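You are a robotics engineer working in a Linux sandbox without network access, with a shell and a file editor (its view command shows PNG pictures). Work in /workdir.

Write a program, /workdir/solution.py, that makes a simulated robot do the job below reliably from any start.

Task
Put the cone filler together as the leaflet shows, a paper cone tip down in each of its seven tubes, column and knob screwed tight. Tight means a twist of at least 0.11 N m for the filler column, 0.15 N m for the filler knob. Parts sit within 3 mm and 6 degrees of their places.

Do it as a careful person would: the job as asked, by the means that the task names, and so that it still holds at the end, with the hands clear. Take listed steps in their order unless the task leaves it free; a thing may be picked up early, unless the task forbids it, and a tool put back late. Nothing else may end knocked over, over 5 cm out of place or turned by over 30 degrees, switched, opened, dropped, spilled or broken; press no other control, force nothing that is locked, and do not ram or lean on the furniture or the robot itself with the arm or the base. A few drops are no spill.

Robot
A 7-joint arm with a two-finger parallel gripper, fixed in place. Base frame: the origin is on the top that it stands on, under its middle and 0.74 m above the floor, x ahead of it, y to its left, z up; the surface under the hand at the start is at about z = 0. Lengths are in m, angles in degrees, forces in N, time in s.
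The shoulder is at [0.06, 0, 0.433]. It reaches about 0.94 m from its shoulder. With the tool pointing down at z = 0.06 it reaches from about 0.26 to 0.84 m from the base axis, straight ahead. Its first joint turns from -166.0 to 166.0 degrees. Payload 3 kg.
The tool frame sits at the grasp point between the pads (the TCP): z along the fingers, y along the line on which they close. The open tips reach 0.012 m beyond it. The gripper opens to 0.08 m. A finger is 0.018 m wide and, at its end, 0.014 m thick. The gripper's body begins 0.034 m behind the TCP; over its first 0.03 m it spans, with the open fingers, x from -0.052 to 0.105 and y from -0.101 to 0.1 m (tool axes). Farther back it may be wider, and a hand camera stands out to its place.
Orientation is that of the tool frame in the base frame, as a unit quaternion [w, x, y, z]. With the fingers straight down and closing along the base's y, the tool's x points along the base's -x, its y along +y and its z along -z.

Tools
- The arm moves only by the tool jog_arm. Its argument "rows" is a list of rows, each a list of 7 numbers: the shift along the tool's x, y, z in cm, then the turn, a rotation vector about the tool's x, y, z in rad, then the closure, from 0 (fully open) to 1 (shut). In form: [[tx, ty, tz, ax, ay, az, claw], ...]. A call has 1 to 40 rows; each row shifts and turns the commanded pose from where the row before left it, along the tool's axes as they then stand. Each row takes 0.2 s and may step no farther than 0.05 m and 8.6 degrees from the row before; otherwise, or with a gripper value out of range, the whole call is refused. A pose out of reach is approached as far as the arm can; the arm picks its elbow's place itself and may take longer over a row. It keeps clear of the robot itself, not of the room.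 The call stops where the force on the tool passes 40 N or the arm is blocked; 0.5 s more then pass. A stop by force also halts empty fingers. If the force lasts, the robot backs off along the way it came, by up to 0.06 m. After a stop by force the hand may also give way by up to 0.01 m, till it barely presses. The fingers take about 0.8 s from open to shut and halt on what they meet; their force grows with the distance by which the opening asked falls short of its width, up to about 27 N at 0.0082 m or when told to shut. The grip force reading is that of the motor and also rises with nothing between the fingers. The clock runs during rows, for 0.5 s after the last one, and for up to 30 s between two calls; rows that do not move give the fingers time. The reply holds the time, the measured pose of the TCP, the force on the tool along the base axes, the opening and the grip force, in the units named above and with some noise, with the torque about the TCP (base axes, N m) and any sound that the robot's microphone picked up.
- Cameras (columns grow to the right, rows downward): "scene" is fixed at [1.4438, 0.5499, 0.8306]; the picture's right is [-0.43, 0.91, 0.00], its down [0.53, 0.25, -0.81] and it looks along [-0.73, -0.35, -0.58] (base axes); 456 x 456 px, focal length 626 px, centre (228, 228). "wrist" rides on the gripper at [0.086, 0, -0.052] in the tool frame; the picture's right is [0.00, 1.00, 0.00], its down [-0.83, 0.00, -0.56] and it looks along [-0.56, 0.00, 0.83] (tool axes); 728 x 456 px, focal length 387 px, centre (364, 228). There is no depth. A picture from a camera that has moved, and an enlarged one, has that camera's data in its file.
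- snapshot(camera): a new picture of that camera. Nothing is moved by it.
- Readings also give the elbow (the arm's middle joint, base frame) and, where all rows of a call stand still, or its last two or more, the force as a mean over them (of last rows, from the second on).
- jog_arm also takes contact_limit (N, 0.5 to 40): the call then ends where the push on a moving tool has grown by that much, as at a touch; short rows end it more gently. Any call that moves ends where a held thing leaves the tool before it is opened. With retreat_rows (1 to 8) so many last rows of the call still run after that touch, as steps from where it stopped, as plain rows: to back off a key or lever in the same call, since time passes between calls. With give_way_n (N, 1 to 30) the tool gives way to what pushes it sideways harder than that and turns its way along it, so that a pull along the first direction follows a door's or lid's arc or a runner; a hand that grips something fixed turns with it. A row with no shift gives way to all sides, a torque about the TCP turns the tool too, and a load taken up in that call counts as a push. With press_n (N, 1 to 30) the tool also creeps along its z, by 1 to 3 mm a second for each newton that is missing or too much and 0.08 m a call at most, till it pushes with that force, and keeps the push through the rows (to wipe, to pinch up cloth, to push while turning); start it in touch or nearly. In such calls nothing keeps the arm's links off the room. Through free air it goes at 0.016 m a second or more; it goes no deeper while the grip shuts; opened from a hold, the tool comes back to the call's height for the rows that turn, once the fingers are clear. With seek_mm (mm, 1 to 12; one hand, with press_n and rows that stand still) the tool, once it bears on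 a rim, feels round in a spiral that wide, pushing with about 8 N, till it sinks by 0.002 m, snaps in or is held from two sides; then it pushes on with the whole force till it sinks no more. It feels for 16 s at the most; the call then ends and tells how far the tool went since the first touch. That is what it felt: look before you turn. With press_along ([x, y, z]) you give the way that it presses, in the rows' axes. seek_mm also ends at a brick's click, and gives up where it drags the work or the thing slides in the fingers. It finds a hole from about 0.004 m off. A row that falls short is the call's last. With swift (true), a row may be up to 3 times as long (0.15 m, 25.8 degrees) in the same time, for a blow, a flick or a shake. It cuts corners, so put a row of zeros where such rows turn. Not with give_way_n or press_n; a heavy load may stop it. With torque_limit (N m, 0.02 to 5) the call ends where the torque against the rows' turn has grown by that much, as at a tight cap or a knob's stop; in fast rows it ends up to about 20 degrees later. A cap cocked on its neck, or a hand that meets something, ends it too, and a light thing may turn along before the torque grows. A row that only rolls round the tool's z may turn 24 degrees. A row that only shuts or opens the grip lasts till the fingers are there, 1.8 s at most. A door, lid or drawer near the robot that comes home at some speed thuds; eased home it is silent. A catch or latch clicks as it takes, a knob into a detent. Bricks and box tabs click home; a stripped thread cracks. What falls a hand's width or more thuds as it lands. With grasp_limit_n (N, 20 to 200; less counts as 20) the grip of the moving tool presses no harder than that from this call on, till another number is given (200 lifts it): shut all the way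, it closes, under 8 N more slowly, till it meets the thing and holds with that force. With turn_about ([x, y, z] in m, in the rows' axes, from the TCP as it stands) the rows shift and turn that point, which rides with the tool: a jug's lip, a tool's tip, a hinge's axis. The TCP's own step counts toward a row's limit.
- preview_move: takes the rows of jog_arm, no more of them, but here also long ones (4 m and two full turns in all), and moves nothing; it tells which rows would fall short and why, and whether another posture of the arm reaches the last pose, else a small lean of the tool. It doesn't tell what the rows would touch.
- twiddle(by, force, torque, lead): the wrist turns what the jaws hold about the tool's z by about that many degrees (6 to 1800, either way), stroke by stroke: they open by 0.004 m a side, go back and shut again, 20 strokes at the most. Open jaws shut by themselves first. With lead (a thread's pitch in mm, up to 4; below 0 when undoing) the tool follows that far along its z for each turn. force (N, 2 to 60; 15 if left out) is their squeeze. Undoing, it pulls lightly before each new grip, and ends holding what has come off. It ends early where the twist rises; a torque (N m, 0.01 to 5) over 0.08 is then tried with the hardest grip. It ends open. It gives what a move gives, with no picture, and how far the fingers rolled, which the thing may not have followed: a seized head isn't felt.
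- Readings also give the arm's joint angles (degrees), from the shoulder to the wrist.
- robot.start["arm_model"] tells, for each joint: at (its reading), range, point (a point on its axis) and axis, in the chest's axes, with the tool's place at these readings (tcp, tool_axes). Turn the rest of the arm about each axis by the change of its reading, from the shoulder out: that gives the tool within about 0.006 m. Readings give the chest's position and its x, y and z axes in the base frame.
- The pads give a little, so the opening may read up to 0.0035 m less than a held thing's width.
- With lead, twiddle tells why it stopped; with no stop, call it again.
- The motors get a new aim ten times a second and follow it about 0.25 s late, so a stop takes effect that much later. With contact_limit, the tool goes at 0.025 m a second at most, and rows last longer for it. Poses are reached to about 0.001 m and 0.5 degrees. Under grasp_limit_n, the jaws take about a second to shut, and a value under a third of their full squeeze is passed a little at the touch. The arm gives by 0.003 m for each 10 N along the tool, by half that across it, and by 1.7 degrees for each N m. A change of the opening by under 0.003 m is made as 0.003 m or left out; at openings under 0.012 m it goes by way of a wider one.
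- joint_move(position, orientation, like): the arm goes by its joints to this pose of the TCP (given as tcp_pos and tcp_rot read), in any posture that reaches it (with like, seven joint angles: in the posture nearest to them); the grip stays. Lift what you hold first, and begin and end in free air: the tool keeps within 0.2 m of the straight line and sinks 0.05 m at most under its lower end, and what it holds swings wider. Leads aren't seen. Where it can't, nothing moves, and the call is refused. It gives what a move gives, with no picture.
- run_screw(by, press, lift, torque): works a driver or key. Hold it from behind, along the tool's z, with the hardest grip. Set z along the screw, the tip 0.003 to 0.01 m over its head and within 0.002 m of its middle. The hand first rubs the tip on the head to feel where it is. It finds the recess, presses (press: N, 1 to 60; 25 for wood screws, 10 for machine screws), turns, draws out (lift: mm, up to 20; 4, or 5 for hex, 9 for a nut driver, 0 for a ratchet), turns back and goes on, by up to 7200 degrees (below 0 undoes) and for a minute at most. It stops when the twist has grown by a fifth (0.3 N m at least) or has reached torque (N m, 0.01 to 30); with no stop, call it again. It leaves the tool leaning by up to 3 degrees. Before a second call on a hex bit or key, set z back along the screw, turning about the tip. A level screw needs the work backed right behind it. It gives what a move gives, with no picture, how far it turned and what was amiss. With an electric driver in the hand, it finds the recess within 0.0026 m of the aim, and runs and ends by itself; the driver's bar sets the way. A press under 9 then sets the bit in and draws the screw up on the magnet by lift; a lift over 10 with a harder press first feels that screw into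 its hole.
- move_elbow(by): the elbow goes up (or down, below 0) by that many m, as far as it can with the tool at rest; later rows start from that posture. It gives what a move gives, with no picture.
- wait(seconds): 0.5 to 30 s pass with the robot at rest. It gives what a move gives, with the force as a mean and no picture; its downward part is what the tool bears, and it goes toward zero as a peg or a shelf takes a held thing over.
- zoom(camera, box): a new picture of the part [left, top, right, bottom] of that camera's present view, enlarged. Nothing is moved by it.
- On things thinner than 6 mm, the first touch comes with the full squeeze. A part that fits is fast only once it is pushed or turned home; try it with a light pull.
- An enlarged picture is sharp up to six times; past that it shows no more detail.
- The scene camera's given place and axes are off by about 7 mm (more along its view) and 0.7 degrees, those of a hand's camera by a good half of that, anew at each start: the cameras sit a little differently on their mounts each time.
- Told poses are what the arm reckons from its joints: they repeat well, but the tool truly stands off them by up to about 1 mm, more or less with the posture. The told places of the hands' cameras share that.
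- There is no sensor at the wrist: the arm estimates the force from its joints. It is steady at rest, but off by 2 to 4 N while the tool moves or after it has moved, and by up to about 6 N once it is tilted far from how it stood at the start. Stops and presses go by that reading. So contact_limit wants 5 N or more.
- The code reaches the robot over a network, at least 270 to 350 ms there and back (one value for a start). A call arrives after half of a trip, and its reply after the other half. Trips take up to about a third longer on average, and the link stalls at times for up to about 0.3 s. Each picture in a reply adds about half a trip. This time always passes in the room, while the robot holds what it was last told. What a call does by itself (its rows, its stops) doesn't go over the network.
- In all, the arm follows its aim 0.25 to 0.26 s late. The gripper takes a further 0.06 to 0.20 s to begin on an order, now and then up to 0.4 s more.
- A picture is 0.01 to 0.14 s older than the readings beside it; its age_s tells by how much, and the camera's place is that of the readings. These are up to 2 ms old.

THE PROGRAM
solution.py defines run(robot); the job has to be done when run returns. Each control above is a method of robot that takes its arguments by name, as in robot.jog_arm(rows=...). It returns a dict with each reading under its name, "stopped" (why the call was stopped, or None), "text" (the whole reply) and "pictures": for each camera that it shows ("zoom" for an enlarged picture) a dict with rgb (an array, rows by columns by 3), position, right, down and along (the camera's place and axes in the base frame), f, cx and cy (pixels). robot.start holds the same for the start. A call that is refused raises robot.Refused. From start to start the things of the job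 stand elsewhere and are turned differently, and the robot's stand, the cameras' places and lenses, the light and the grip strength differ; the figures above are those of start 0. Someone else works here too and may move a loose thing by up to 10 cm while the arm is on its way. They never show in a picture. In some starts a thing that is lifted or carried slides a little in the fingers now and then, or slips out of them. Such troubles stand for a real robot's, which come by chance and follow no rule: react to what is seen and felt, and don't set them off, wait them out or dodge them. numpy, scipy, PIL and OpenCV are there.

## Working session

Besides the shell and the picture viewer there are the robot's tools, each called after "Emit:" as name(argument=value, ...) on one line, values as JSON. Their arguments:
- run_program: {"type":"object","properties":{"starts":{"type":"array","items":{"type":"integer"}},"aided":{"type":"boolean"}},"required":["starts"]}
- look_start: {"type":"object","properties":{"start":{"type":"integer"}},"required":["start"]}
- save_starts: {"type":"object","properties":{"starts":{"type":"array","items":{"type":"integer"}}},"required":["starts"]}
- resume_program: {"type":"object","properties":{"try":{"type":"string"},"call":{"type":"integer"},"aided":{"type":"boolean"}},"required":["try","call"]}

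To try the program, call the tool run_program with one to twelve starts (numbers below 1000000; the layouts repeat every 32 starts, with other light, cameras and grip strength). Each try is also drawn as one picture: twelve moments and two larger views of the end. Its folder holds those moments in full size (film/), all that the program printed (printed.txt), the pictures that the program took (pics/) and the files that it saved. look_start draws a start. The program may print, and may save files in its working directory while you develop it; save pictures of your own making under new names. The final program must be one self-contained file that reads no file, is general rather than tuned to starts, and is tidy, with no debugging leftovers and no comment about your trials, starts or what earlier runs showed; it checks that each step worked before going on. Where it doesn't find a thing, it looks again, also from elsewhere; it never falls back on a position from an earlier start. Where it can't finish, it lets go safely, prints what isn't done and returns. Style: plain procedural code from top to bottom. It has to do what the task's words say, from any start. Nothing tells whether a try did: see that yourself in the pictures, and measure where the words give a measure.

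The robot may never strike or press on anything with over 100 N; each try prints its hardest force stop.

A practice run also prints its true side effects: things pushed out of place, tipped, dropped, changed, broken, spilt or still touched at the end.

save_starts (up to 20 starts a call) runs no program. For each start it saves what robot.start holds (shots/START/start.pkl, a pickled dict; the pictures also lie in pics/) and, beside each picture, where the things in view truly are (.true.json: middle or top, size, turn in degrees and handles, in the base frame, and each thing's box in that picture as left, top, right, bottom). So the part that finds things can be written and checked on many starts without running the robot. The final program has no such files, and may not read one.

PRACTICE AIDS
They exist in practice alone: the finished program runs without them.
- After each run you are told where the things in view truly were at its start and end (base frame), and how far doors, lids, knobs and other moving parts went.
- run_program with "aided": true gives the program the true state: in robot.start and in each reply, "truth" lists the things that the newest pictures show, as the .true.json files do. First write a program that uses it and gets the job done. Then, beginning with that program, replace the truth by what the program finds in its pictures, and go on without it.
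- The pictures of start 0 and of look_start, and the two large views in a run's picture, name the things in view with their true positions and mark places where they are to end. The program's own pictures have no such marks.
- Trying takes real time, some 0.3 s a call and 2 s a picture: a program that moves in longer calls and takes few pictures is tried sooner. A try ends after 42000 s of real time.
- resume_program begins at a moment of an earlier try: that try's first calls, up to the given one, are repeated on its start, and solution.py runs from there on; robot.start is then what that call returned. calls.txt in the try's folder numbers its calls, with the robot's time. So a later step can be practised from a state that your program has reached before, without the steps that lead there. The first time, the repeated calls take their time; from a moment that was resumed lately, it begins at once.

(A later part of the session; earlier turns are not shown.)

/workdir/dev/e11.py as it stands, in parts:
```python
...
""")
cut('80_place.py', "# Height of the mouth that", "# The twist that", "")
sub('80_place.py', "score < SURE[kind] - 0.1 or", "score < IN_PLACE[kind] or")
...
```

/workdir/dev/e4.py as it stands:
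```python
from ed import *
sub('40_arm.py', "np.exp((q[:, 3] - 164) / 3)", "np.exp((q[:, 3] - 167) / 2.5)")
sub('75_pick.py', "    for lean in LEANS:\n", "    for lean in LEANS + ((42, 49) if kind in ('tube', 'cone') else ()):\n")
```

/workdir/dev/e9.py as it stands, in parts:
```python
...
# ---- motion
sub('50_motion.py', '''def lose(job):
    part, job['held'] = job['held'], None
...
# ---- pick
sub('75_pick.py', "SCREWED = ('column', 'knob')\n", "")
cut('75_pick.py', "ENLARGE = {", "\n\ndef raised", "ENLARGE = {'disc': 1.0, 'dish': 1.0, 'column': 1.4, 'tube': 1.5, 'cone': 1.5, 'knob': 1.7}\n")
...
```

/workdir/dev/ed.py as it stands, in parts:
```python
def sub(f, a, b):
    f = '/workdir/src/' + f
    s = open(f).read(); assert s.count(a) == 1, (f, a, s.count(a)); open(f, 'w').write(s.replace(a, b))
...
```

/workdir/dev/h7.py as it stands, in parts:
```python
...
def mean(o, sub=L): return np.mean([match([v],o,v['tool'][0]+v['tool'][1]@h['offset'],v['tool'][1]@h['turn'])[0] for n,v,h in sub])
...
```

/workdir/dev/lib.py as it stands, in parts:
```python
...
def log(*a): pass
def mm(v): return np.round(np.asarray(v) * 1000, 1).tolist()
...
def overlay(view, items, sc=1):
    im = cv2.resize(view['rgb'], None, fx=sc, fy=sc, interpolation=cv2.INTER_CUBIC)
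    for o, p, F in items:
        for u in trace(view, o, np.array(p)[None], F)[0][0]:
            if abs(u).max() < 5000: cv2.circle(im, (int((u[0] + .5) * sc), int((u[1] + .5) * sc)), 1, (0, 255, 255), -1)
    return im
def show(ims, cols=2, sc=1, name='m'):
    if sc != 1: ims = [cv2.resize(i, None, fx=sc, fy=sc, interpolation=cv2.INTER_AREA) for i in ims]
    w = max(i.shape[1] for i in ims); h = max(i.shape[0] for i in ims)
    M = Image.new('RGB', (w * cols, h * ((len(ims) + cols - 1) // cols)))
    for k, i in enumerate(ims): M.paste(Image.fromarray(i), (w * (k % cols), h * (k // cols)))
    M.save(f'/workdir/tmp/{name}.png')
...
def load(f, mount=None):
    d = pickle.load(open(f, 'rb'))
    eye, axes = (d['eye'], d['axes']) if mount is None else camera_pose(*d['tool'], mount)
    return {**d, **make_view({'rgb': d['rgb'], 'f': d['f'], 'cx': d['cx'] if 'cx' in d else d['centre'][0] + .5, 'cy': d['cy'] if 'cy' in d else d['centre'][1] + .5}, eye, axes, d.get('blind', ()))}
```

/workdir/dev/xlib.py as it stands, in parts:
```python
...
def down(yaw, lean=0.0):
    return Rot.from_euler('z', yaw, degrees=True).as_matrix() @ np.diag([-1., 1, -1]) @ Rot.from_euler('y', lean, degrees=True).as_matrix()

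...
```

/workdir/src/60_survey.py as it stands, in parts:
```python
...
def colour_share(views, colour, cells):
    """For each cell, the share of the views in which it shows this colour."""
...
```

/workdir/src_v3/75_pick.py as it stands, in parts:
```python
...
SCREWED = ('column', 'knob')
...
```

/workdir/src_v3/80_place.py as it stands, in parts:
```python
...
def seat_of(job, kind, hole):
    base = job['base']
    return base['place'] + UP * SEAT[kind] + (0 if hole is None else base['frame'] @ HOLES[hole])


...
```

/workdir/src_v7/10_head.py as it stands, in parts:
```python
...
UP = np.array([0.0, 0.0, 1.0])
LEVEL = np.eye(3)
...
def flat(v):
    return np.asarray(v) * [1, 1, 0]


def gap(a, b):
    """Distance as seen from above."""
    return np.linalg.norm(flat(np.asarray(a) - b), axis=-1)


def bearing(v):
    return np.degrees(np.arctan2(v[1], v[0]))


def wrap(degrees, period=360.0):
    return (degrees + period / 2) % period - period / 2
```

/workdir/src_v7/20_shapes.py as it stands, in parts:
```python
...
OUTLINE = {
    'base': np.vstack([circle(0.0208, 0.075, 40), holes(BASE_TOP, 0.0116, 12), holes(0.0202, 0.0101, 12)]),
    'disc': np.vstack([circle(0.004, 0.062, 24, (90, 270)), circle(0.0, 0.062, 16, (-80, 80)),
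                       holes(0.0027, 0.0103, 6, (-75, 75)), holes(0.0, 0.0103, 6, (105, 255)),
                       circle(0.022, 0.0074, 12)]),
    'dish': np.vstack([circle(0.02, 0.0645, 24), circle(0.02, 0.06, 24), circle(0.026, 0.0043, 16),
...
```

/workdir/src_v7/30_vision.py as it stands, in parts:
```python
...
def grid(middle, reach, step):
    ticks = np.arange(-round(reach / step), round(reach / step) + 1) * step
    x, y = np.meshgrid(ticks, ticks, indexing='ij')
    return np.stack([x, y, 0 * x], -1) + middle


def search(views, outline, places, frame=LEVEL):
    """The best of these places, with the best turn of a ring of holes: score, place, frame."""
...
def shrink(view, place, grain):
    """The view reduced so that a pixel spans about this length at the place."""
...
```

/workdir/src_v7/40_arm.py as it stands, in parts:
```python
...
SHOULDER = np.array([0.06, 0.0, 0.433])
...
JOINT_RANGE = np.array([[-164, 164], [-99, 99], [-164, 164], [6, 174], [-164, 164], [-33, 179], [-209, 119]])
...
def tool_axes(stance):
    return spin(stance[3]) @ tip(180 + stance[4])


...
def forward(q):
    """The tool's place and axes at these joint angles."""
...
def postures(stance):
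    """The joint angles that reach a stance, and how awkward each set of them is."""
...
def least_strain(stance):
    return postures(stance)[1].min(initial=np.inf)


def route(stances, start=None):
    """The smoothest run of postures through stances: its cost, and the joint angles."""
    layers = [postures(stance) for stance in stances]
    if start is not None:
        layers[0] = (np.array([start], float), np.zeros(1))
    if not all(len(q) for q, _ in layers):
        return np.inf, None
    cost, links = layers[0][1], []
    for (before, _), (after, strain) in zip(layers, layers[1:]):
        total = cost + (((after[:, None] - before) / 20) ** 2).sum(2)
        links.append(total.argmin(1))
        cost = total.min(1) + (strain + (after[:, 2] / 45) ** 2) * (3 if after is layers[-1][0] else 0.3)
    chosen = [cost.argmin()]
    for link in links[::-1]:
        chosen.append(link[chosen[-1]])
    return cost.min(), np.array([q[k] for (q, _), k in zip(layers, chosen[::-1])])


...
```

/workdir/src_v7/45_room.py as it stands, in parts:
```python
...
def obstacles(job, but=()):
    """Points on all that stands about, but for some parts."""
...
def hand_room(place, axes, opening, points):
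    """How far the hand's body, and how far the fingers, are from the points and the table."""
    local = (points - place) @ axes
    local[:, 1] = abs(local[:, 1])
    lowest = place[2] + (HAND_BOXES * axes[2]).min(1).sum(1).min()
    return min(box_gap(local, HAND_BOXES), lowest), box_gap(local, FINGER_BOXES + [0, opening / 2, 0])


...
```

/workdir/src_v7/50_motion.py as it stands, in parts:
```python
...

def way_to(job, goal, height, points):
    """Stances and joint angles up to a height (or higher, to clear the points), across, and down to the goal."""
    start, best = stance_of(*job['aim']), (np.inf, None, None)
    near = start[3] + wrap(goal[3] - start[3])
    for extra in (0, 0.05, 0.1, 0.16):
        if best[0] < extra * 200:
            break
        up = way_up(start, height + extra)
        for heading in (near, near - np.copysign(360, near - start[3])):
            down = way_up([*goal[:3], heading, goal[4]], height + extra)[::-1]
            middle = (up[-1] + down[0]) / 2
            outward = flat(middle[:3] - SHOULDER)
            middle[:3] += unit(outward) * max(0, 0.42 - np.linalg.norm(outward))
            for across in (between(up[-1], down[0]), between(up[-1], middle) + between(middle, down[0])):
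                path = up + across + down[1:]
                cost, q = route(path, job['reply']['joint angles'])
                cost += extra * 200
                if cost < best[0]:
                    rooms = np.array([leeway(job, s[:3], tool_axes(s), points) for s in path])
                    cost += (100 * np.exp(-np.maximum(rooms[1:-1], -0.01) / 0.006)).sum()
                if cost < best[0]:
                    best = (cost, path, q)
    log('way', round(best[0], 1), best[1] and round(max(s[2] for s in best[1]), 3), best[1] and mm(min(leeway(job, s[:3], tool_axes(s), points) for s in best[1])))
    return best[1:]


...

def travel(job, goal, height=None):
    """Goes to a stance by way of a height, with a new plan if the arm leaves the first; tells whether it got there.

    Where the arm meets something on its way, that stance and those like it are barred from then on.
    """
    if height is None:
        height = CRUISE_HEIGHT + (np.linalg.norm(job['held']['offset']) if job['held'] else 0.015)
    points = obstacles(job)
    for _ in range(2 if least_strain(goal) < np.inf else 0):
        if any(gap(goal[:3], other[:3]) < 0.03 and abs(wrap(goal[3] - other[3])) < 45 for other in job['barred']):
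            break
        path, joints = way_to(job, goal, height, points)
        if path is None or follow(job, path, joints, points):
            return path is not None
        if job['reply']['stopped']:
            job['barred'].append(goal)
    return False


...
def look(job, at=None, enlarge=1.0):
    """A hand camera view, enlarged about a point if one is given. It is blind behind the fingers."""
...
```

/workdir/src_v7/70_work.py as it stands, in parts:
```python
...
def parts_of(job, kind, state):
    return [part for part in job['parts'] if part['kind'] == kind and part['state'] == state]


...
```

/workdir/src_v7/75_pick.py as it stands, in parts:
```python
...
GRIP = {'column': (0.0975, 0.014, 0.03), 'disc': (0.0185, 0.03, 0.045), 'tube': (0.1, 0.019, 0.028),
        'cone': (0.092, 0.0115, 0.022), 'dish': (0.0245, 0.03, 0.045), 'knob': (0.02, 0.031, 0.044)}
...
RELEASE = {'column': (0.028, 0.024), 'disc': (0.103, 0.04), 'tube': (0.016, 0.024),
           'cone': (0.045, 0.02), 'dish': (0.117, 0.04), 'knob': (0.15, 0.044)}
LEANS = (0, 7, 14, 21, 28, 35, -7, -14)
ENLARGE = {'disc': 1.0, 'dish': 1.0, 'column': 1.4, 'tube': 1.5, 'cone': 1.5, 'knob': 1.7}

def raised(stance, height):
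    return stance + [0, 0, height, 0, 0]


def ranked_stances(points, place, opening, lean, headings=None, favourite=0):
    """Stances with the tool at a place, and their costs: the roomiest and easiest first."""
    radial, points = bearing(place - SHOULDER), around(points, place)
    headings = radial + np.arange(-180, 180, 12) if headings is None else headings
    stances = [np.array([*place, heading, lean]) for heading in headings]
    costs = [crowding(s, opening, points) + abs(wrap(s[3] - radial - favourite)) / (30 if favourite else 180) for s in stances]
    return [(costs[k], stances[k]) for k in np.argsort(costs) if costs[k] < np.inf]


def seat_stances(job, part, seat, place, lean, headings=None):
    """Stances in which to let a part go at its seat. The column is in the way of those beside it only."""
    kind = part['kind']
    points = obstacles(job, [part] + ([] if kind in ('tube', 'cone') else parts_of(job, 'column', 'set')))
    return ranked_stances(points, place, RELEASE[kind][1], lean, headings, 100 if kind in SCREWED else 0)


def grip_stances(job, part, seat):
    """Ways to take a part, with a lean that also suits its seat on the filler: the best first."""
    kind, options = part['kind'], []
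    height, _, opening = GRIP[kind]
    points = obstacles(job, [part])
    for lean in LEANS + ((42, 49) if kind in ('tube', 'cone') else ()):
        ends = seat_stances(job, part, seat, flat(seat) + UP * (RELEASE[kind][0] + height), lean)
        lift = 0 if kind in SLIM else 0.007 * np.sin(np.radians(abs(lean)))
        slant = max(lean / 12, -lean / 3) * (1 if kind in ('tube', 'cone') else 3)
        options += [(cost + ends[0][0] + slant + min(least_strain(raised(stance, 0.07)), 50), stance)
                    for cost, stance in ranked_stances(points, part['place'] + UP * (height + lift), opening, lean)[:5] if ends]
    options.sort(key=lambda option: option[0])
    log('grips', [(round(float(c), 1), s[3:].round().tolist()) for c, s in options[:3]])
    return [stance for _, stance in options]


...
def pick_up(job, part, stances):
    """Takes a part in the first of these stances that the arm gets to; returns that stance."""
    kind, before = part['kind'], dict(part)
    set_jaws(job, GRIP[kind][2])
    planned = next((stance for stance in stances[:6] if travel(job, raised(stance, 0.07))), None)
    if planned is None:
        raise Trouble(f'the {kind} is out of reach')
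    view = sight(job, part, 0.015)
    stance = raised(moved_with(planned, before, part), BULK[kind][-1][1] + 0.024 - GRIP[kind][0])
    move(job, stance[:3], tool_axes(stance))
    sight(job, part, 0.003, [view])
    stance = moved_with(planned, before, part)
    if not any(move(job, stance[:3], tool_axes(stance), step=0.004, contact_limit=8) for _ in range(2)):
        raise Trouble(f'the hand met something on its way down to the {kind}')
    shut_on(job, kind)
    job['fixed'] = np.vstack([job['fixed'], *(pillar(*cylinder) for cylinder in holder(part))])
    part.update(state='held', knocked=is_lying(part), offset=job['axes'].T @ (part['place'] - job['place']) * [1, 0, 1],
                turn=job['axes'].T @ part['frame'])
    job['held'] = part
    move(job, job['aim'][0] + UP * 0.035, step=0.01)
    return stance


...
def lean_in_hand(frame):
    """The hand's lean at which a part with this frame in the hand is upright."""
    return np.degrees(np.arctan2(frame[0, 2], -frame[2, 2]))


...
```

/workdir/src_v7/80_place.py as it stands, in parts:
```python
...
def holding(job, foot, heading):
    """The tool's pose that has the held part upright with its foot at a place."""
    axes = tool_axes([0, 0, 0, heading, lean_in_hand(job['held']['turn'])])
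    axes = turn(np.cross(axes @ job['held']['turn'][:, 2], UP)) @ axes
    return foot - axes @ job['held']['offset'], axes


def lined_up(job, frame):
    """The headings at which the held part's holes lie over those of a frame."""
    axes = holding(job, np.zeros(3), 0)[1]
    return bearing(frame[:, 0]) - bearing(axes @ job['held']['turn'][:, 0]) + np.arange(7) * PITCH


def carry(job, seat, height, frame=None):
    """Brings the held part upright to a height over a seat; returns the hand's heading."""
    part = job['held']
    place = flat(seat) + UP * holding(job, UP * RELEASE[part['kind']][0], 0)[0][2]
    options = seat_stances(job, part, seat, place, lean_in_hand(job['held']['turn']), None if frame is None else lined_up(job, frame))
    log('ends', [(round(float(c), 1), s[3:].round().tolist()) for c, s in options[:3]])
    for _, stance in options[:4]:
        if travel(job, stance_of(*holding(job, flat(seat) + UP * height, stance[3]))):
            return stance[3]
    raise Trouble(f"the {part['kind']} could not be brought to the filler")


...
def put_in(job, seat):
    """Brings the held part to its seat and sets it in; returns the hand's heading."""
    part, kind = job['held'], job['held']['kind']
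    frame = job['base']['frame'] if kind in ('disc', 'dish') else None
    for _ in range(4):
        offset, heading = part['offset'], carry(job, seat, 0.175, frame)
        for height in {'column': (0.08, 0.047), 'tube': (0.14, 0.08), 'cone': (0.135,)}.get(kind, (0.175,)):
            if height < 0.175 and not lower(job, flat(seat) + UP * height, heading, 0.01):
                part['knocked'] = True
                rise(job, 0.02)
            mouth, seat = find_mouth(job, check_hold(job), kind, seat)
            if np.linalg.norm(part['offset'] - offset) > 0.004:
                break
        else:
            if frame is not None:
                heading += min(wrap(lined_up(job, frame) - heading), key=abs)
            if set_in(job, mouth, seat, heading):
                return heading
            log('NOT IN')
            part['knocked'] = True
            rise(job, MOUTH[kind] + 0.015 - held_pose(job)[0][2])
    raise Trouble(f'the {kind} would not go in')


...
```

```bash
cd /workdir; cp -r src src_v8; cd dev; cat > e.py <<'E'
from ed import *
sub('40_arm.py','''def route(stances, start=None):
    """The smoothest run of postures through stances: its cost, and the joint angles."""
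    layers = [postures(stance) for stance in stances]
    if start is not None:
        layers[0] = (np.array([start], float), np.zeros(1))
''','''def raised(stance, height):
    return stance + [0, 0, height, 0, 0]


def descents(stance, depth):
    """The postures at a stance, and how awkwardly the arm sinks by a depth from each: left to itself, it moves its joints least."""
    q, cost = postures(stance)
    now, count = q, round(depth / 0.02)
    for sunk in np.linspace(0, depth, count + 1)[1:]:
        after, strain = postures(raised(stance, -sunk))
        if len(after):
            jumps = (((after[:, None] - now) / 15) ** 2).sum(2)
            now, cost = after[jumps.argmin(0)], cost + jumps.min(0) + strain[jumps.argmin(0)] / count
    return q, cost


def route(stances, start, depth):
    """The smoothest run of postures through stances, fit to sink on from the last: its cost, and the joint angles."""
    layers = [(np.array([start], float), np.zeros(1)), *map(postures, stances[1:-1]), descents(stances[-1], depth)]
''')
sub('75_pick.py','''def raised(stance, height):
    return stance + [0, 0, height, 0, 0]


def ranked_stances(points, place, opening, lean, headings=None, favourite=0):
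    """Stances with the tool at a place, and their costs: the roomiest and easiest first."""
''','''def ranked_stances(points, place, opening, lean, depth=HOVER, headings=None, favourite=0):
    """Stances in which the tool sinks to a place by a depth, and their costs: the roomiest and easiest first."""
''')
sub('75_pick.py','''    return [(costs[k], stances[k]) for k in np.argsort(costs) if costs[k] < np.inf]
''','''    options = [(costs[k] + descents(raised(stances[k], depth), depth)[1].min(initial=50), stances[k])
               for k in np.argsort(costs)[:8] if costs[k] < np.inf]
    return sorted(options, key=lambda option: option[0])
''')
sub('75_pick.py','''    return ranked_stances(points, place, RELEASE[kind][1], lean, headings, 100 if kind in SCREWED else 0)''',
'''    height, opening = RELEASE[kind]
    return ranked_stances(points, place, opening, lean, OVER_FILLER - height, headings, 100 if kind in SCREWED else 0)''')
sub('75_pick.py','''slant + min(least_strain(raised(stance, 0.07)), 50), stance)''','''slant, stance)''')
sub('75_pick.py','''LEANS = (0, 7''','''# How high the hand stops over a grip, and the foot of a part over the filler, before they sink straight down.
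HOVER, OVER_FILLER = 0.07, 0.175
LEANS = (0, 7''')
sub('75_pick.py','''travel(job, raised(stance, 0.07))''','''travel(job, raised(stance, HOVER), depth=HOVER)''')
sub('50_motion.py','def way_to(job, goal, height, points):','def way_to(job, goal, height, depth, points):')
sub('50_motion.py',"route(path, job['reply']['joint angles'])","route(path, job['reply']['joint angles'], depth)")
sub('50_motion.py','''def travel(job, goal, height=None):
    """Goes to a stance by way of a height, with a new plan if the arm leaves the first; tells whether it got there.

    Where the arm meets something on its way, that stance and those like it are barred from then on.''','''def travel(job, goal, height=None, depth=0.0):
    """Goes by way of a height to a stance, ready to sink on by a depth; tells whether it got there.

    If the arm leaves the plan, there is a new one. If it meets something, that stance and those like it are barred.''')
sub('50_motion.py','way_to(job, goal, height, points)\n','way_to(job, goal, height, depth, points)\n')
sub('80_place.py','''def carry(job, seat, height, frame=None):
    """Brings the held part upright to a height over a seat; returns the hand's heading."""
    part = job['held']
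    place = flat(seat) + UP * holding(job, UP * RELEASE[part['kind']][0], 0)[0][2]
    options = seat_stances(job, part, seat, place, lean_in_hand(job['held']['turn']), None if frame is None else lined_up(job, frame))
''','''def carry(job, seat, frame, failed):
    """Brings the held part upright over a seat, by choice not at a heading that has failed; returns the hand's heading."""
    part, height = job['held'], RELEASE[job['held']['kind']][0]
    place = flat(seat) + UP * holding(job, UP * height, 0)[0][2]
    options = seat_stances(job, part, seat, place, lean_in_hand(part['turn']), None if frame is None else lined_up(job, frame))
    options.sort(key=lambda option: option[0] + 5 * sum(abs(wrap(option[1][3] - other)) < 20 for other in failed))
''')
sub('80_place.py','''flat(seat) + UP * height, stance[3]))):
            return stance[3]''','''flat(seat) + UP * OVER_FILLER, stance[3])), depth=OVER_FILLER - height):
            return stance[3]''')
sub('80_place.py','''    frame = job['base']['frame'] if kind in ('disc', 'dish') else None
    for _ in range(4):
        offset, heading = part['offset'], carry(job, seat, 0.175, frame)
        for height in {'column': (0.08, 0.047), 'tube': (0.14, 0.08), 'cone': (0.135,)}.get(kind, (0.175,)):
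            if height < 0.175 and not''','''    frame, failed = job['base']['frame'] if kind in ('disc', 'dish') else None, []
    for _ in range(4):
        offset, heading = part['offset'], carry(job, seat, frame, failed)
        for height in {'column': (0.08, 0.047), 'tube': (0.14, 0.08), 'cone': (0.135,)}.get(kind, (OVER_FILLER,)):
            if height < OVER_FILLER and not''')
sub('80_place.py','''            log('NOT IN')
''','''            log('NOT IN')
            failed.append(heading)
''')
E
python3 e.py; cat > j3.py <<'E'
import sys,glob
SRC=sys.argv[1]
from lib import *
for f in sorted(glob.glob(f'/workdir/{SRC}/[0-9]*.py')): exec(compile(open(f).read(), f, 'exec'))
NEW='descents' in open(f'/workdir/{SRC}/40_arm.py').read()
from multiprocessing import Pool
def jac(q):
    p,A=forward(q); J=[]
    for k in range(7):
        d=q.copy(); d[k]+=0.01; p2,A2=forward(d)
        J.append(np.r_[p2-p,Rotation.from_matrix(A2@A.T).as_rotvec()]/np.radians(0.01))
    return np.array(J).T
def sim(q,depth):
    q=q.copy(); room=99; q0=q.copy(); n=int(depth/0.005)
    for k in range(n):
        q+=np.degrees(np.linalg.pinv(jac(q))@np.r_[0,0,-depth/n,0,0,0]); room=min(room,(q-JOINT_RANGE[:,0]).min(),(JOINT_RANGE[:,1]-q).min())
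    return q,room
def go(job,goal,depth,h):
    job['reply']['gripper_width']=0.02
    a=(job,goal,h,depth,obstacles(job)) if NEW else (job,goal,h,obstacles(job))
    path,q=way_to(*a)
    qe,room=sim(q[-1],depth)
    job['aim']=forward(qe); job['place'],job['axes']=job['aim']; job['reply']['joint angles']=np.clip(qe,JOINT_RANGE[:,0],JOINT_RANGE[:,1])
    return q[-1],qe,room
def one(d):
    job=pickle.load(open(d+'/mark_disc.pkl','rb'))[0]; out=[]; t0=time.process_time(); rooms=[]
    for kind in ('tube','cone'):
      for hole in range(7):
        seat=seat_of(job,kind,hole); free=parts_of(job,kind,'loose')
        if not free: continue
        part=min(free,key=lambda part: abs(gap(part['place'],SHOULDER)-0.5))
        st=grip_stances(job,part,seat)[0]
        a=go(job,raised(st,0.07),0.07,0.2)
        r1=hand_room(st[:3],tool_axes(st),GRIP[kind][2],obstacles(job,[part]))
        axes=tool_axes(st); part.update(state='held',offset=axes.T@(part['place']-st[:3]),turn=axes.T); job['held']=part
        place=flat(seat)+UP*(RELEASE[kind][0]+GRIP[kind][0])
        en=seat_stances(job,part,seat,place,st[4])[0][1]
        r2=hand_room(en[:3],tool_axes(en),RELEASE[kind][1],obstacles(job,[part]))
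        depth=0.175-RELEASE[kind][0]
        b=go(job,raised(en,depth),depth,0.285)
        part.update(state='set',place=seat,hole=hole); job['held']=None
        rooms.append([r1[0],r1[1],r2[0],r2[1]])
        for nm,(q0,q1,room),s in (('pick',a,st),('put',b,en)):
            if room<2 or abs(q1[2])>75: out.append(f'  {kind}{hole} {nm} h{wrap(s[3]-bearing(s[:3]-SHOULDER)):.0f} l{s[4]:.0f} {q0.round().astype(int).tolist()} {q1.round().astype(int).tolist()} room {room:.0f}')
    return '\n'.join([d.split('/')[-1]+f' rooms {mm(np.min(rooms,0))} cpu {time.process_time()-t0:.0f}']+out)
if __name__=='__main__':
    ds=[d for r in sys.argv[2:] for d in sorted(glob.glob(f'/workdir/runs/{r}*')) if glob.glob(d+'/mark_disc.pkl')]
    with Pool(2) as p:
        for o in p.imap(one,ds): print(o)
E
export OMP_NUM_THREADS=1; python3 j3.py src_v8 056; echo; python3 j3.py src 056
```

```text
056_start106 rooms [16.8, 8.7, 7.0, 4.6] cpu 25
  tube3 put h-168 l14 [19, -7, -11, 159, 6, 14, -198] [-16, 30, 33, 149, 56, -16, -246] room -37
056_start110 rooms [17.0, 10.7, 7.8, 4.2] cpu 24
  tube1 put h-168 l21 [-14, -5, -78, 156, 4, 5, -198] [80, -31, -175, 149, -6, -21, -191] room -11
056_start129 rooms [17.0, 10.8, 7.3, 4.6] cpu 22
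056_start139 rooms [16.6, 10.9, 7.9, 3.4] cpu 24
  tube1 put h-168 l14 [-84, -11, -8, 163, 6, 14, -198] [-84, 26, 3, 139, 119, -1, -300] room -91
056_start141 rooms [15.5, 9.9, 8.3, 3.5] cpu 25
  tube3 put h-168 l14 [20, -11, -15, 163, 2, 14, -195] [20, 27, -2, 140, 117, 1, -297] room -88
056_start143 rooms [15.2, 6.3, 7.8, 3.9] cpu 27
  tube3 put h-156 l14 [45, -17, -39, 166, -13, 15, -198] [171, -26, -160, 161, 14, -18, -222] room -18
056_start164 rooms [15.0, 6.3, 8.2, 4.5] cpu 27
  tube4 put h-156 l14 [102, -13, -44, 162, -9, 15, -201] [118, 33, -41, 145, 109, 23, -290] room -81
  cone4 put h-168 l21 [100, -10, -43, 166, -13, 1, -186] [215, -27, -150, 160, 22, -26, -218] room -51
056_start168 rooms [15.2, 7.4, 8.3, 7.1] cpu 22
  tube1 put h-168 l14 [-76, 2, -9, 148, 10, 17, -201] [-92, 30, 11, 142, 29, -6, -219] room -10
056_start174 rooms [17.0, 11.4, 7.5, 4.6] cpu 23
  tube1 put h-168 l21 [-16, -4, -75, 156, 8, 5, -201] [78, -31, -172, 150, -3, -21, -194] room -8
056_start46 rooms [17.0, 10.9, 7.7, 4.5] cpu 23
  tube1 put h-168 l21 [-13, -5, -79, 156, 4, 5, -198] [80, -31, -175, 149, -7, -20, -191] room -11
056_start70 rooms [17.0, 7.0, 8.5, 4.2] cpu 25
  tube2 put h-156 l14 [-59, -30, 53, 168, 62, 31, 111] [-72, 43, 59, 160, 58, -34, 91] room -1

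056_start106 rooms [16.8, 8.7, 7.0, 4.6] cpu 36
056_start110 rooms [17.0, 10.7, 7.8, 4.2] cpu 32
056_start129 rooms [17.0, 10.8, 7.2, 4.6] cpu 35
056_start139 rooms [17.0, 10.9, 7.9, 3.4] cpu 36
056_start141 rooms [15.5, 9.9, 8.0, 3.5] cpu 36
056_start143 rooms [15.2, 6.3, 5.0, 4.7] cpu 38
  cone3 put h96 l49 [-55, -22, 87, 154, -38, 45, -48] [-90, -41, 125, 149, -30, 26, -41] room 20
056_start164 rooms [15.0, 6.3, 7.7, 3.6] cpu 42
056_start168 rooms [15.2, 7.4, 8.3, 6.6] cpu 36
056_start174 rooms [17.0, 11.7, 7.5, 4.6] cpu 39
056_start46 rooms [17.0, 10.9, 7.7, 4.5] cpu 39
056_start70 rooms [11.8, 7.5, 4.6, 3.8] cpu 43
```

```bash
cd /workdir/dev; sed -i "s/if room<2 or abs(q1\[2\])>75:/if room<6 or abs(q1[2])>60 or (nm=='put' and (r2[0]<0.007 or s[4]<0 or s[4]>35)):/; s/ room {room:.0f}')/ room {room:.0f} hand {mm(r2)}')/" j3.py; export OMP_NUM_THREADS=1; python3 j3.py src 056_start143 056_start70 056_start164 041 042 043 044 2>&1 | cut -c1-170
```

```text
056_start143 rooms [15.2, 6.3, 5.0, 4.7] cpu 44
  tube2 put h168 l14 [40, -12, -28, 162, -27, 16, -147] [35, 27, -20, 157, -20, -17, -147] room 11 hand [6.9, 11.2]
  tube6 put h-96 l21 [-37, 2, 42, 143, 32, 39, 66] [-29, 32, 32, 141, 20, 14, 67] room 30 hand [5.0, 4.7]
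  cone3 put h96 l49 [-55, -22, 87, 154, -38, 45, -48] [-90, -41, 125, 149, -30, 26, -41] room 20 hand [15.7, 5.9]
  cone4 put h-60 l42 [-33, 8, 28, 137, 28, 69, 30] [-30, 29, 25, 135, 24, 51, 28] room 37 hand [26.7, 6.7]
  cone5 put h-12 l42 [5, 19, -1, 117, 6, 85, 6] [5, 35, -1, 116, 7, 71, 4] room 56 hand [28.3, 6.8]
  cone6 put h12 l49 [11, 29, 2, 105, -7, 96, -6] [11, 43, 1, 103, -8, 83, -5] room 56 hand [31.0, 7.5]
056_start70 rooms [11.8, 7.5, 4.6, 3.8] cpu 42
  tube1 put h36 l42 [10, 7, -14, 135, -17, 77, -18] [8, 30, -12, 133, -15, 56, -15] room 38 hand [9.5, 3.8]
  tube2 put h36 l-7 [-43, -22, 31, 167, 32, 30, -60] [-37, 21, 22, 164, 21, -10, -57] room 6 hand [4.6, 12.7]
056_start164 rooms [15.0, 6.3, 7.7, 3.6] cpu 45
  tube6 put h-12 l42 [56, 21, -2, 113, 7, 87, 6] [55, 39, -2, 112, 8, 71, 4] room 60 hand [9.9, 3.6]
041_start1 rooms [16.9, 11.3, 7.2, 4.0] cpu 40
041_start10 rooms [16.7, 9.6, 4.8, 4.7] cpu 43
  tube2 put h156 l14 [34, -3, -24, 152, -21, 18, -138] [29, 29, -18, 148, -15, -8, -138] room 21 hand [4.8, 8.8]
  cone6 put h0 l42 [10, 29, -10, 102, 4, 91, -3] [10, 43, -8, 101, 5, 79, -4] room 56 hand [31.0, 7.0]
041_start11 rooms [17.0, 10.2, 7.8, 3.5] cpu 41
041_start34 rooms [11.7, 12.1, 4.7, 4.3] cpu 44
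  tube2 put h36 l-7 [-53, -13, -8, 162, 6, 25, -42] [-67, 22, 16, 155, 50, -3, -80] room 11 hand [4.7, 12.5]
  tube3 put h-84 l14 [-99, -10, 32, 154, 30, 41, 57] [-95, 23, 27, 152, 20, 10, 59] room 19 hand [6.4, 10.4]
  cone3 put h-60 l42 [-43, 8, -35, 137, 35, 72, 24] [-47, 30, -28, 134, 50, 65, 9] room 37 hand [24.8, 5.8]
  cone4 put h-24 l42 [-84, 18, 12, 121, 9, 82, 15] [-83, 34, 11, 120, 7, 67, 14] room 53 hand [30.8, 7.2]
  cone5 put h0 l49 [-56, 29, -10, 105, 3, 96, -3] [-56, 43, -8, 103, 5, 83, -4] room 56 hand [37.1, 7.5]
  cone6 put h12 l49 [-58, 29, 2, 104, -7, 96, -6] [-58, 43, 1, 102, -8, 83, -5] room 56 hand [41.5, 7.1]
041_start38 rooms [12.0, 7.7, 4.6, 3.8] cpu 42
  tube1 put h36 l42 [11, 7, -14, 135, -17, 77, -18] [9, 30, -12, 133, -15, 56, -16] room 38 hand [9.7, 3.8]
  tube2 put h36 l-7 [-43, -22, 31, 168, 32, 30, -60] [-37, 21, 22, 164, 21, -10, -57] room 6 hand [4.6, 12.7]
  tube5 put h0 l42 [-8, 18, -14, 120, 3, 85, -3] [-10, 37, -12, 118, 7, 68, -6] room 54 hand [30.0, 8.4]
041_start9 rooms [16.6, 11.5, 7.5, 3.8] cpu 44
  tube3 put h-144 l14 [-51, -17, 51, 160, 49, 27, 105] [-37, 28, 34, 157, 28, -13, 111] room 5 hand [8.4, 12.9]
  cone6 put h12 l49 [3, 31, -7, 101, -4, 97, -9] [2, 45, -6, 99, -3, 85, -8] room 54 hand [33.2, 7.5]
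042_start12 rooms [11.4, 6.7, 5.1, 2.5] cpu 45
  tube1 put h-12 l42 [-31, 15, 16, 124, 3, 83, 9] [-29, 35, 13, 122, -1, 65, 11] room 49 hand [9.5, 3.5]
  tube3 put h96 l42 [-63, -26, 65, 162, -28, 41, -57] [-121, -39, 127, 156, -31, 16, -39] room 12 hand [10.0, 3.9]
  tube4 put h-60 l49 [-84, 6, 46, 141, 29, 74, 27] [-76, 36, 35, 138, 15, 50, 29] room 32 hand [19.3, 6.0]
  tube5 put h-36 l49 [-43, 15, 9, 126, 18, 85, 18] [-42, 36, 8, 123, 17, 67, 14] room 47 hand [32.9, 9.3]
  tube6 put h48 l49 [-1, 16, -9, 124, -25, 83, -24] [-2, 37, -8, 121, -24, 66, -18] room 50 hand [5.1, 2.5]
042_start13 rooms [16.1, 9.9, 7.7, 6.4] cpu 39
  cone4 put h-72 l42 [-54, 8, 42, 139, 34, 63, 36] [-48, 31, 35, 138, 25, 43, 35] room 34 hand [24.8, 6.4]
042_start14 rooms [17.0, 10.9, 7.8, 4.4] cpu 39
042_start15 rooms [15.2, 5.7, 4.9, 4.9] cpu 44
  tube2 put h168 l14 [40, -12, -28, 162, -27, 16, -147] [35, 27, -20, 157, -20, -17, -147] room 11 hand [6.9, 11.1]
  tube6 put h-96 l21 [-35, 2, 40, 143, 32, 39, 66] [-28, 31, 31, 140, 21, 14, 66] room 31 hand [4.9, 4.9]
  cone3 put h108 l35 [-45, -25, 71, 161, -26, 26, -72] [-92, -38, 121, 157, -28, 5, -58] room 13 hand [27.7, 6.7]
  cone4 put h-60 l42 [-32, 8, 28, 137, 28, 69, 30] [-29, 29, 25, 135, 24, 51, 27] room 37 hand [26.9, 6.8]
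  cone5 put h-24 l49 [11, 24, -11, 113, 16, 92, 9] [10, 39, -10, 112, 19, 79, 5] room 60 hand [29.7, 7.3]
  cone6 put h12 l49 [11, 29, 2, 104, -7, 96, -6] [11, 43, 1, 103, -8, 83, -5] room 56 hand [31.2, 7.6]
042_start32 rooms [17.0, 10.6, 4.9, 3.6] cpu 42
  tube2 put h108 l7 [-4, -6, 20, 153, -9, 31, -99] [5, 24, 4, 147, -48, 10, -67] room 21 hand [4.9, 3.6]
042_start36 rooms [14.9, 6.3, 7.6, 3.8] cpu 41
  tube6 put h-12 l42 [56, 21, -2, 113, 7, 87, 6] [56, 40, -2, 111, 8, 71, 4] room 59 hand [10.3, 3.8]
043_start35 rooms [16.1, 5.5, 9.6, 3.0] cpu 33
  tube2 put h72 l42 [82, -6, -68, 148, -43, 69, -27] [63, 36, -44, 147, -14, 34, -39] room 24 hand [9.6, 3.5]
  tube3 put h-84 l49 [53, -17, -80, 153, 33, 57, 42] [101, -41, -132, 149, 21, 32, 38] room 21 hand [20.0, 6.6]
  tube4 put h-48 l49 [-25, 11, 2, 132, 26, 81, 21] [-25, 33, 3, 129, 28, 64, 14] room 42 hand [29.4, 7.7]
  tube5 put h-12 l49 [-24, 21, 12, 116, 4, 92, 9] [-22, 40, 10, 113, 1, 75, 9] room 58 hand [35.0, 9.2]
043_start37 rooms [17.0, 7.2, 4.6, 6.8] cpu 23
  tube3 put h-180 l7 [12, -15, 0, 164, 0, 23, -180] [12, 22, 0, 160, 0, -9, -180] room 9 hand [4.6, 10.2]
  tube4 put h-96 l14 [2, -12, 1, 159, 25, 35, 72] [1, 20, 9, 152, 60, 12, 40] room 15 hand [6.8, 11.2]
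  cone3 put h84 l49 [93, 4, -63, 147, -46, 64, -33] [78, 35, -46, 145, -30, 38, -35] room 26 hand [19.1, 7.0]
  cone4 put h-72 l49 [-43, 6, 33, 142, 38, 69, 30] [-39, 29, 29, 139, 33, 51, 26] room 32 hand [29.1, 7.3]
043_start39 rooms [16.9, 20.2, 7.5, 10.0] cpu 19
043_start40 rooms [15.2, 7.4, 5.7, 3.5] cpu 33
  tube6 put h-12 l21 [-86, 23, 1, 109, 4, 69, 9] [-86, 40, 1, 108, 4, 53, 8] room 59 hand [5.7, 3.5]
043_start44 rooms [11.7, 9.2, 8.6, 3.0] cpu 25
  tube1 put h-12 l42 [1, 15, -17, 124, 9, 84, 3] [-1, 35, -14, 122, 15, 67, -2] room 49 hand [9.5, 4.2]
  tube2 put h36 l42 [13, 7, -16, 136, -17, 77, -18] [11, 30, -14, 134, -14, 56, -16] room 38 hand [8.6, 3.0]
  tube3 put h96 l42 [-63, -26, 65, 162, -28, 41, -57] [-121, -39, 127, 156, -31, 16, -39] room 12 hand [10.0, 4.2]
  tube4 put h-60 l49 [-85, 6, 46, 141, 29, 74, 27] [-76, 36, 35, 139, 15, 50, 29] room 32 hand [19.0, 5.8]
  tube5 put h-36 l49 [-27, 15, -8, 126, 21, 86, 15] [-27, 35, -6, 123, 25, 70, 8] room 48 hand [32.8, 9.3]
043_start47 rooms [15.2, 6.9, 6.9, 4.4] cpu 34
  tube2 put h168 l14 [40, -12, -28, 162, -27, 16, -147] [35, 27, -20, 157, -20, -17, -147] room 11 hand [6.9, 11.2]
  cone3 put h108 l35 [-44, -23, 69, 161, -30, 27, -69] [-93, -37, 121, 156, -33, 6, -54] room 13 hand [27.8, 7.0]
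  cone4 put h-60 l42 [-32, 8, 27, 137, 28, 69, 30] [-29, 29, 24, 135, 24, 51, 27] room 37 hand [27.2, 7.1]
  cone5 put h-12 l42 [5, 20, -1, 117, 7, 85, 6] [5, 35, -1, 116, 7, 71, 4] room 56 hand [28.8, 7.1]
  cone6 put h12 l49 [11, 29, 2, 104, -7, 96, -6] [11, 43, 1, 103, -8, 83, -5] room 56 hand [31.6, 7.8]
044_start33 rooms [16.9, 10.9, 7.1, 4.1] cpu 31
044_start34 rooms [12.0, 11.8, 4.6, 2.8] cpu 36
  tube2 put h36 l-7 [-53, -13, -8, 162, 6, 25, -42] [-67, 22, 16, 155, 50, -3, -80] room 11 hand [4.6, 12.6]
  tube3 put h-84 l14 [-99, -10, 32, 154, 30, 41, 57] [-95, 23, 27, 152, 20, 10, 59] room 19 hand [6.4, 10.3]
  cone3 put h-72 l42 [-46, 5, -33, 142, 41, 67, 30] [-50, 27, -26, 137, 57, 61, 13] room 32 hand [28.8, 7.3]
  cone4 put h-24 l42 [-84, 18, 12, 121, 9, 82, 15] [-83, 34, 11, 120, 7, 67, 14] room 53 hand [30.9, 7.3]
  cone5 put h0 l49 [-56, 29, -10, 105, 3, 96, -3] [-56, 43, -8, 103, 5, 83, -4] room 56 hand [37.2, 7.6]
  cone6 put h12 l49 [-58, 29, 2, 104, -7, 96, -6] [-58, 43, 1, 102, -8, 83, -5] room 56 hand [41.6, 7.3]
044_start38 rooms [12.0, 7.1, 4.4, 3.9] cpu 35
  tube1 put h36 l42 [10, 7, -14, 135, -17, 77, -18] [9, 30, -12, 133, -15, 56, -16] room 38 hand [9.8, 3.9]
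  tube2 put h36 l-7 [-43, -22, 31, 168, 32, 30, -60] [-37, 21, 22, 164, 21, -10, -57] room 6 hand [4.4, 12.5]
  tube5 put h0 l42 [-8, 18, -14, 120, 3, 85, -3] [-10, 37, -12, 118, 7, 68, -6] room 54 hand [30.2, 8.3]
044_start41 rooms [17.4, 10.7, 4.0, 3.7] cpu 36
  tube1 put h108 l7 [21, -1, -19, 147, -13, 33, -96] [17, 26, -14, 145, -5, 8, -99] room 26 hand [4.0, 13.6]
  tube3 put h48 l-7 [-30, -12, 28, 158, 22, 29, -66] [-21, 23, 15, 156, 4, -2, -56] room 15 hand [4.8, 12.0]
  tube4 put h-72 l14 [-39, -5, 27, 149, 23, 43, 51] [-35, 24, 22, 147, 14, 16, 53] room 24 hand [6.3, 9.7]
  cone6 put h12 l42 [-6, 26, 3, 107, -7, 89, -6] [-6, 40, 2, 106, -8, 76, -4] room 59 hand [35.2, 7.1]
044_start45 rooms [15.8, 9.8, 7.7, 3.7] cpu 35
  cone4 put h-72 l42 [-54, 8, 42, 139, 34, 63, 36] [-48, 31, 35, 138, 26, 43, 35] room 34 hand [25.0, 6.2]
```

```bash
cd /workdir/dev; grep -E 'look|^tube|^TROUBLE' ../runs/056_start168/log.txt | tr '\n' ' ' | sed 's/  look//g' | cut -c1-100 ; grep -E 'look|^tube|^TROUBLE' ../runs/056_start168/log.txt | grep -B2 -E '^tube' | cut -c1-60 | tr '\n' ' '; cat > t.py <<'E'
from lib import *
fs=sorted(glob.glob('/workdir/runs/056_start168/*look.pkl'))
ims=[]
for i in eval(sys.argv[1]):
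    v=load(fs[i]); p=np.array([0.1935,-0.8293,0.006])
    print(i,search([shrink(v,p,0.001)],OUTLINE['tube'],grid(p,0.002,0.0005))[:2], colour_share([v],'yellow',grid(flat(p)+UP*0.022,0.02,0.004)).mean(), colour_share([v],'table',grid(flat(p),0.016,0.004)).mean())
    ims.append(overlay(v,[(OUTLINE['tube'][::3],p,LEVEL)]))
fs=sorted(glob.glob('/workdir/runs/056_start139/*look.pkl'))
v=load(fs[74]); ims.append(overlay(v,[(OUTLINE['cone'][::2],[0.2688,-0.2501,0.006],LEVEL)])); ims.append(v['rgb'])
show(ims,3,0.8)
E
```

```text
 0  1  2  3  4  5  6  7  8  9  10  11 tube [0.63, 0.6, 0.58, 0.58, 0.57, 0.53, 0.39, 0.33] [[202.7, 
  look 10   look 11 tube [0.63, 0.6, 0.58, 0.58, 0.57, 0.53, 0.39, 0.33] [[202.7   look 12   look 13 tube [0.74, 0.72, 0.7, 0.68, 0.68, 0.64, 0.3, 0.18] [[220.3, --   look 65   look 66 tube [0.45] [[184.4, -748.6, 6.0]]   look 67   look 68 tube [0.39, 0.38, 0.35, 0.29] [[153.4, -753.6, 6.0]]   look 69   look 70 tube [0.41, 0.39, 0.35, 0.3] [[166.4, -690.6, 6.0]] --   look 90   look 91 tube [0.5] [[194.4, -830.0, 6.0]]   look 92   look 93 tube [0.51, 0.41, 0.38, 0.34, 0.3] [[194.1, -829.6, 6.0]]   look 94   look 95 tube [0.65, 0.46, 0.45, 0.44, 0.43, 0.43, 0.34] [[193.1, -82 
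```

```bash
cd /workdir && ls && ls src dev && wc -l src/*.py && cat dev/mk.py && cat dev/y1.py 2>/dev/null | head -80
```

```text
dev
pics
runs
shots
solution.py
src
src_v1
src_v2
src_v3
src_v4
src_v5
src_v6
src_v7
src_v8
start0
tmp
dev:
c1.py
c2.py
c3.py
c4.py
c5.py
cg.py
dbg.py
e.py
e1.py
e10.py
e11.py
e12.py
e2.py
e3.py
e4.py
e5.py
e6.py
e7.py
e8.py
e9.py
ed.py
g1.py
g2.py
g3.py
g4.py
g5.py
g6.py
g7.py
g8.py
g9.py
geo.py
h1.py
h2.py
h3.py
h4.py
h5.py
h6.py
h7.py
j1.py
j2.py
j3.py
k1.py
k2.py
k3.py
k4.py
kin.py
lg.sh
lib.py
m1.py
mk.py
mont.py
p1.py
s1.py
s2.py
s3.py
sh.sh
st.py
t.py
t1.py
t2.py
t3.py
t4.py
t5.py
t6.py
t7.py
t8.py
tr.py
v.py
v2.py
x1.py
x10.py
x11.py
x12.py
x13.py
x14.py
x15.py
x16.py
x17.py
x18.py
x19.py
x2.py
x3.py
x4.py
x5.py
x6.py
x7.py
x8.py
x9.py
xlib.py
y1.py
y2.py
y3.py
y4.py
y5.py

src:
10_head.py
20_shapes.py
30_vision.py
40_arm.py
45_room.py
50_motion.py
60_survey.py
70_work.py
75_pick.py
80_place.py
85_stray.py
90_run.py
   46 src/10_head.py
   62 src/20_shapes.py
  156 src/30_vision.py
  120 src/40_arm.py
  102 src/45_room.py
  169 src/50_motion.py
  156 src/60_survey.py
  274 src/70_work.py
  164 src/75_pick.py
  211 src/80_place.py
  106 src/85_stray.py
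   95 src/90_run.py
 1661 total
import sys, glob, pickle, zlib, base64
s = ''.join(open(f).read() for f in sorted(glob.glob('/workdir/src/[0-9]*.py'))) + open('/workdir/dev/dbg.py').read() + (open('/workdir/dev/y1.py').read() if sys.argv[1] != 'y1' else '')
if len(sys.argv) > 2:
    f = glob.glob(f'/workdir/runs/{sys.argv[2]}*/mark_{sys.argv[3]}.pkl')[0]; b = open(f, 'rb').read()
    print(f, 'call', pickle.loads(b)[1]); s += '_STATE = %r\n' % base64.b64encode(zlib.compress(b))
open('/workdir/solution.py', 'w').write(s + open(f'/workdir/dev/{sys.argv[1]}.py').read())
_fit, _survey, _recover, _run0 = fit_part, survey, recover, run
def fit_part(job, kind, hole):
    log('STEP', kind, hole)
    try: _fit(job, kind, hole)
    except Trouble as t:
        log('TROUBLE', t); mark(job, 'trouble%d' % _CALLS[0]); raise
    mark(job, '%s%s' % (kind, '' if hole is None else hole))
def survey(job):
    try: _survey(job)
    except Trouble as t:
        log('TROUBLE', t); raise
    mark(job, 'stock%d' % _CALLS[0] if job['setbacks'] else 'survey')
def go_on(job, first=0):
    for job['setbacks'] in range(first, 8):
        try:
            if job['setbacks']: recover(job); survey(job)
            assemble(job); print('done'); break
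        except Trouble as trouble: print('Setback:', trouble)
def guarded(f):
    def g(robot):
        import traceback
        try: f(robot)
        except Exception: log(traceback.format_exc()); print('EXC', traceback.format_exc()[-400:])
    return g
run = guarded(lambda robot: _run0(_Counted(robot)))
```

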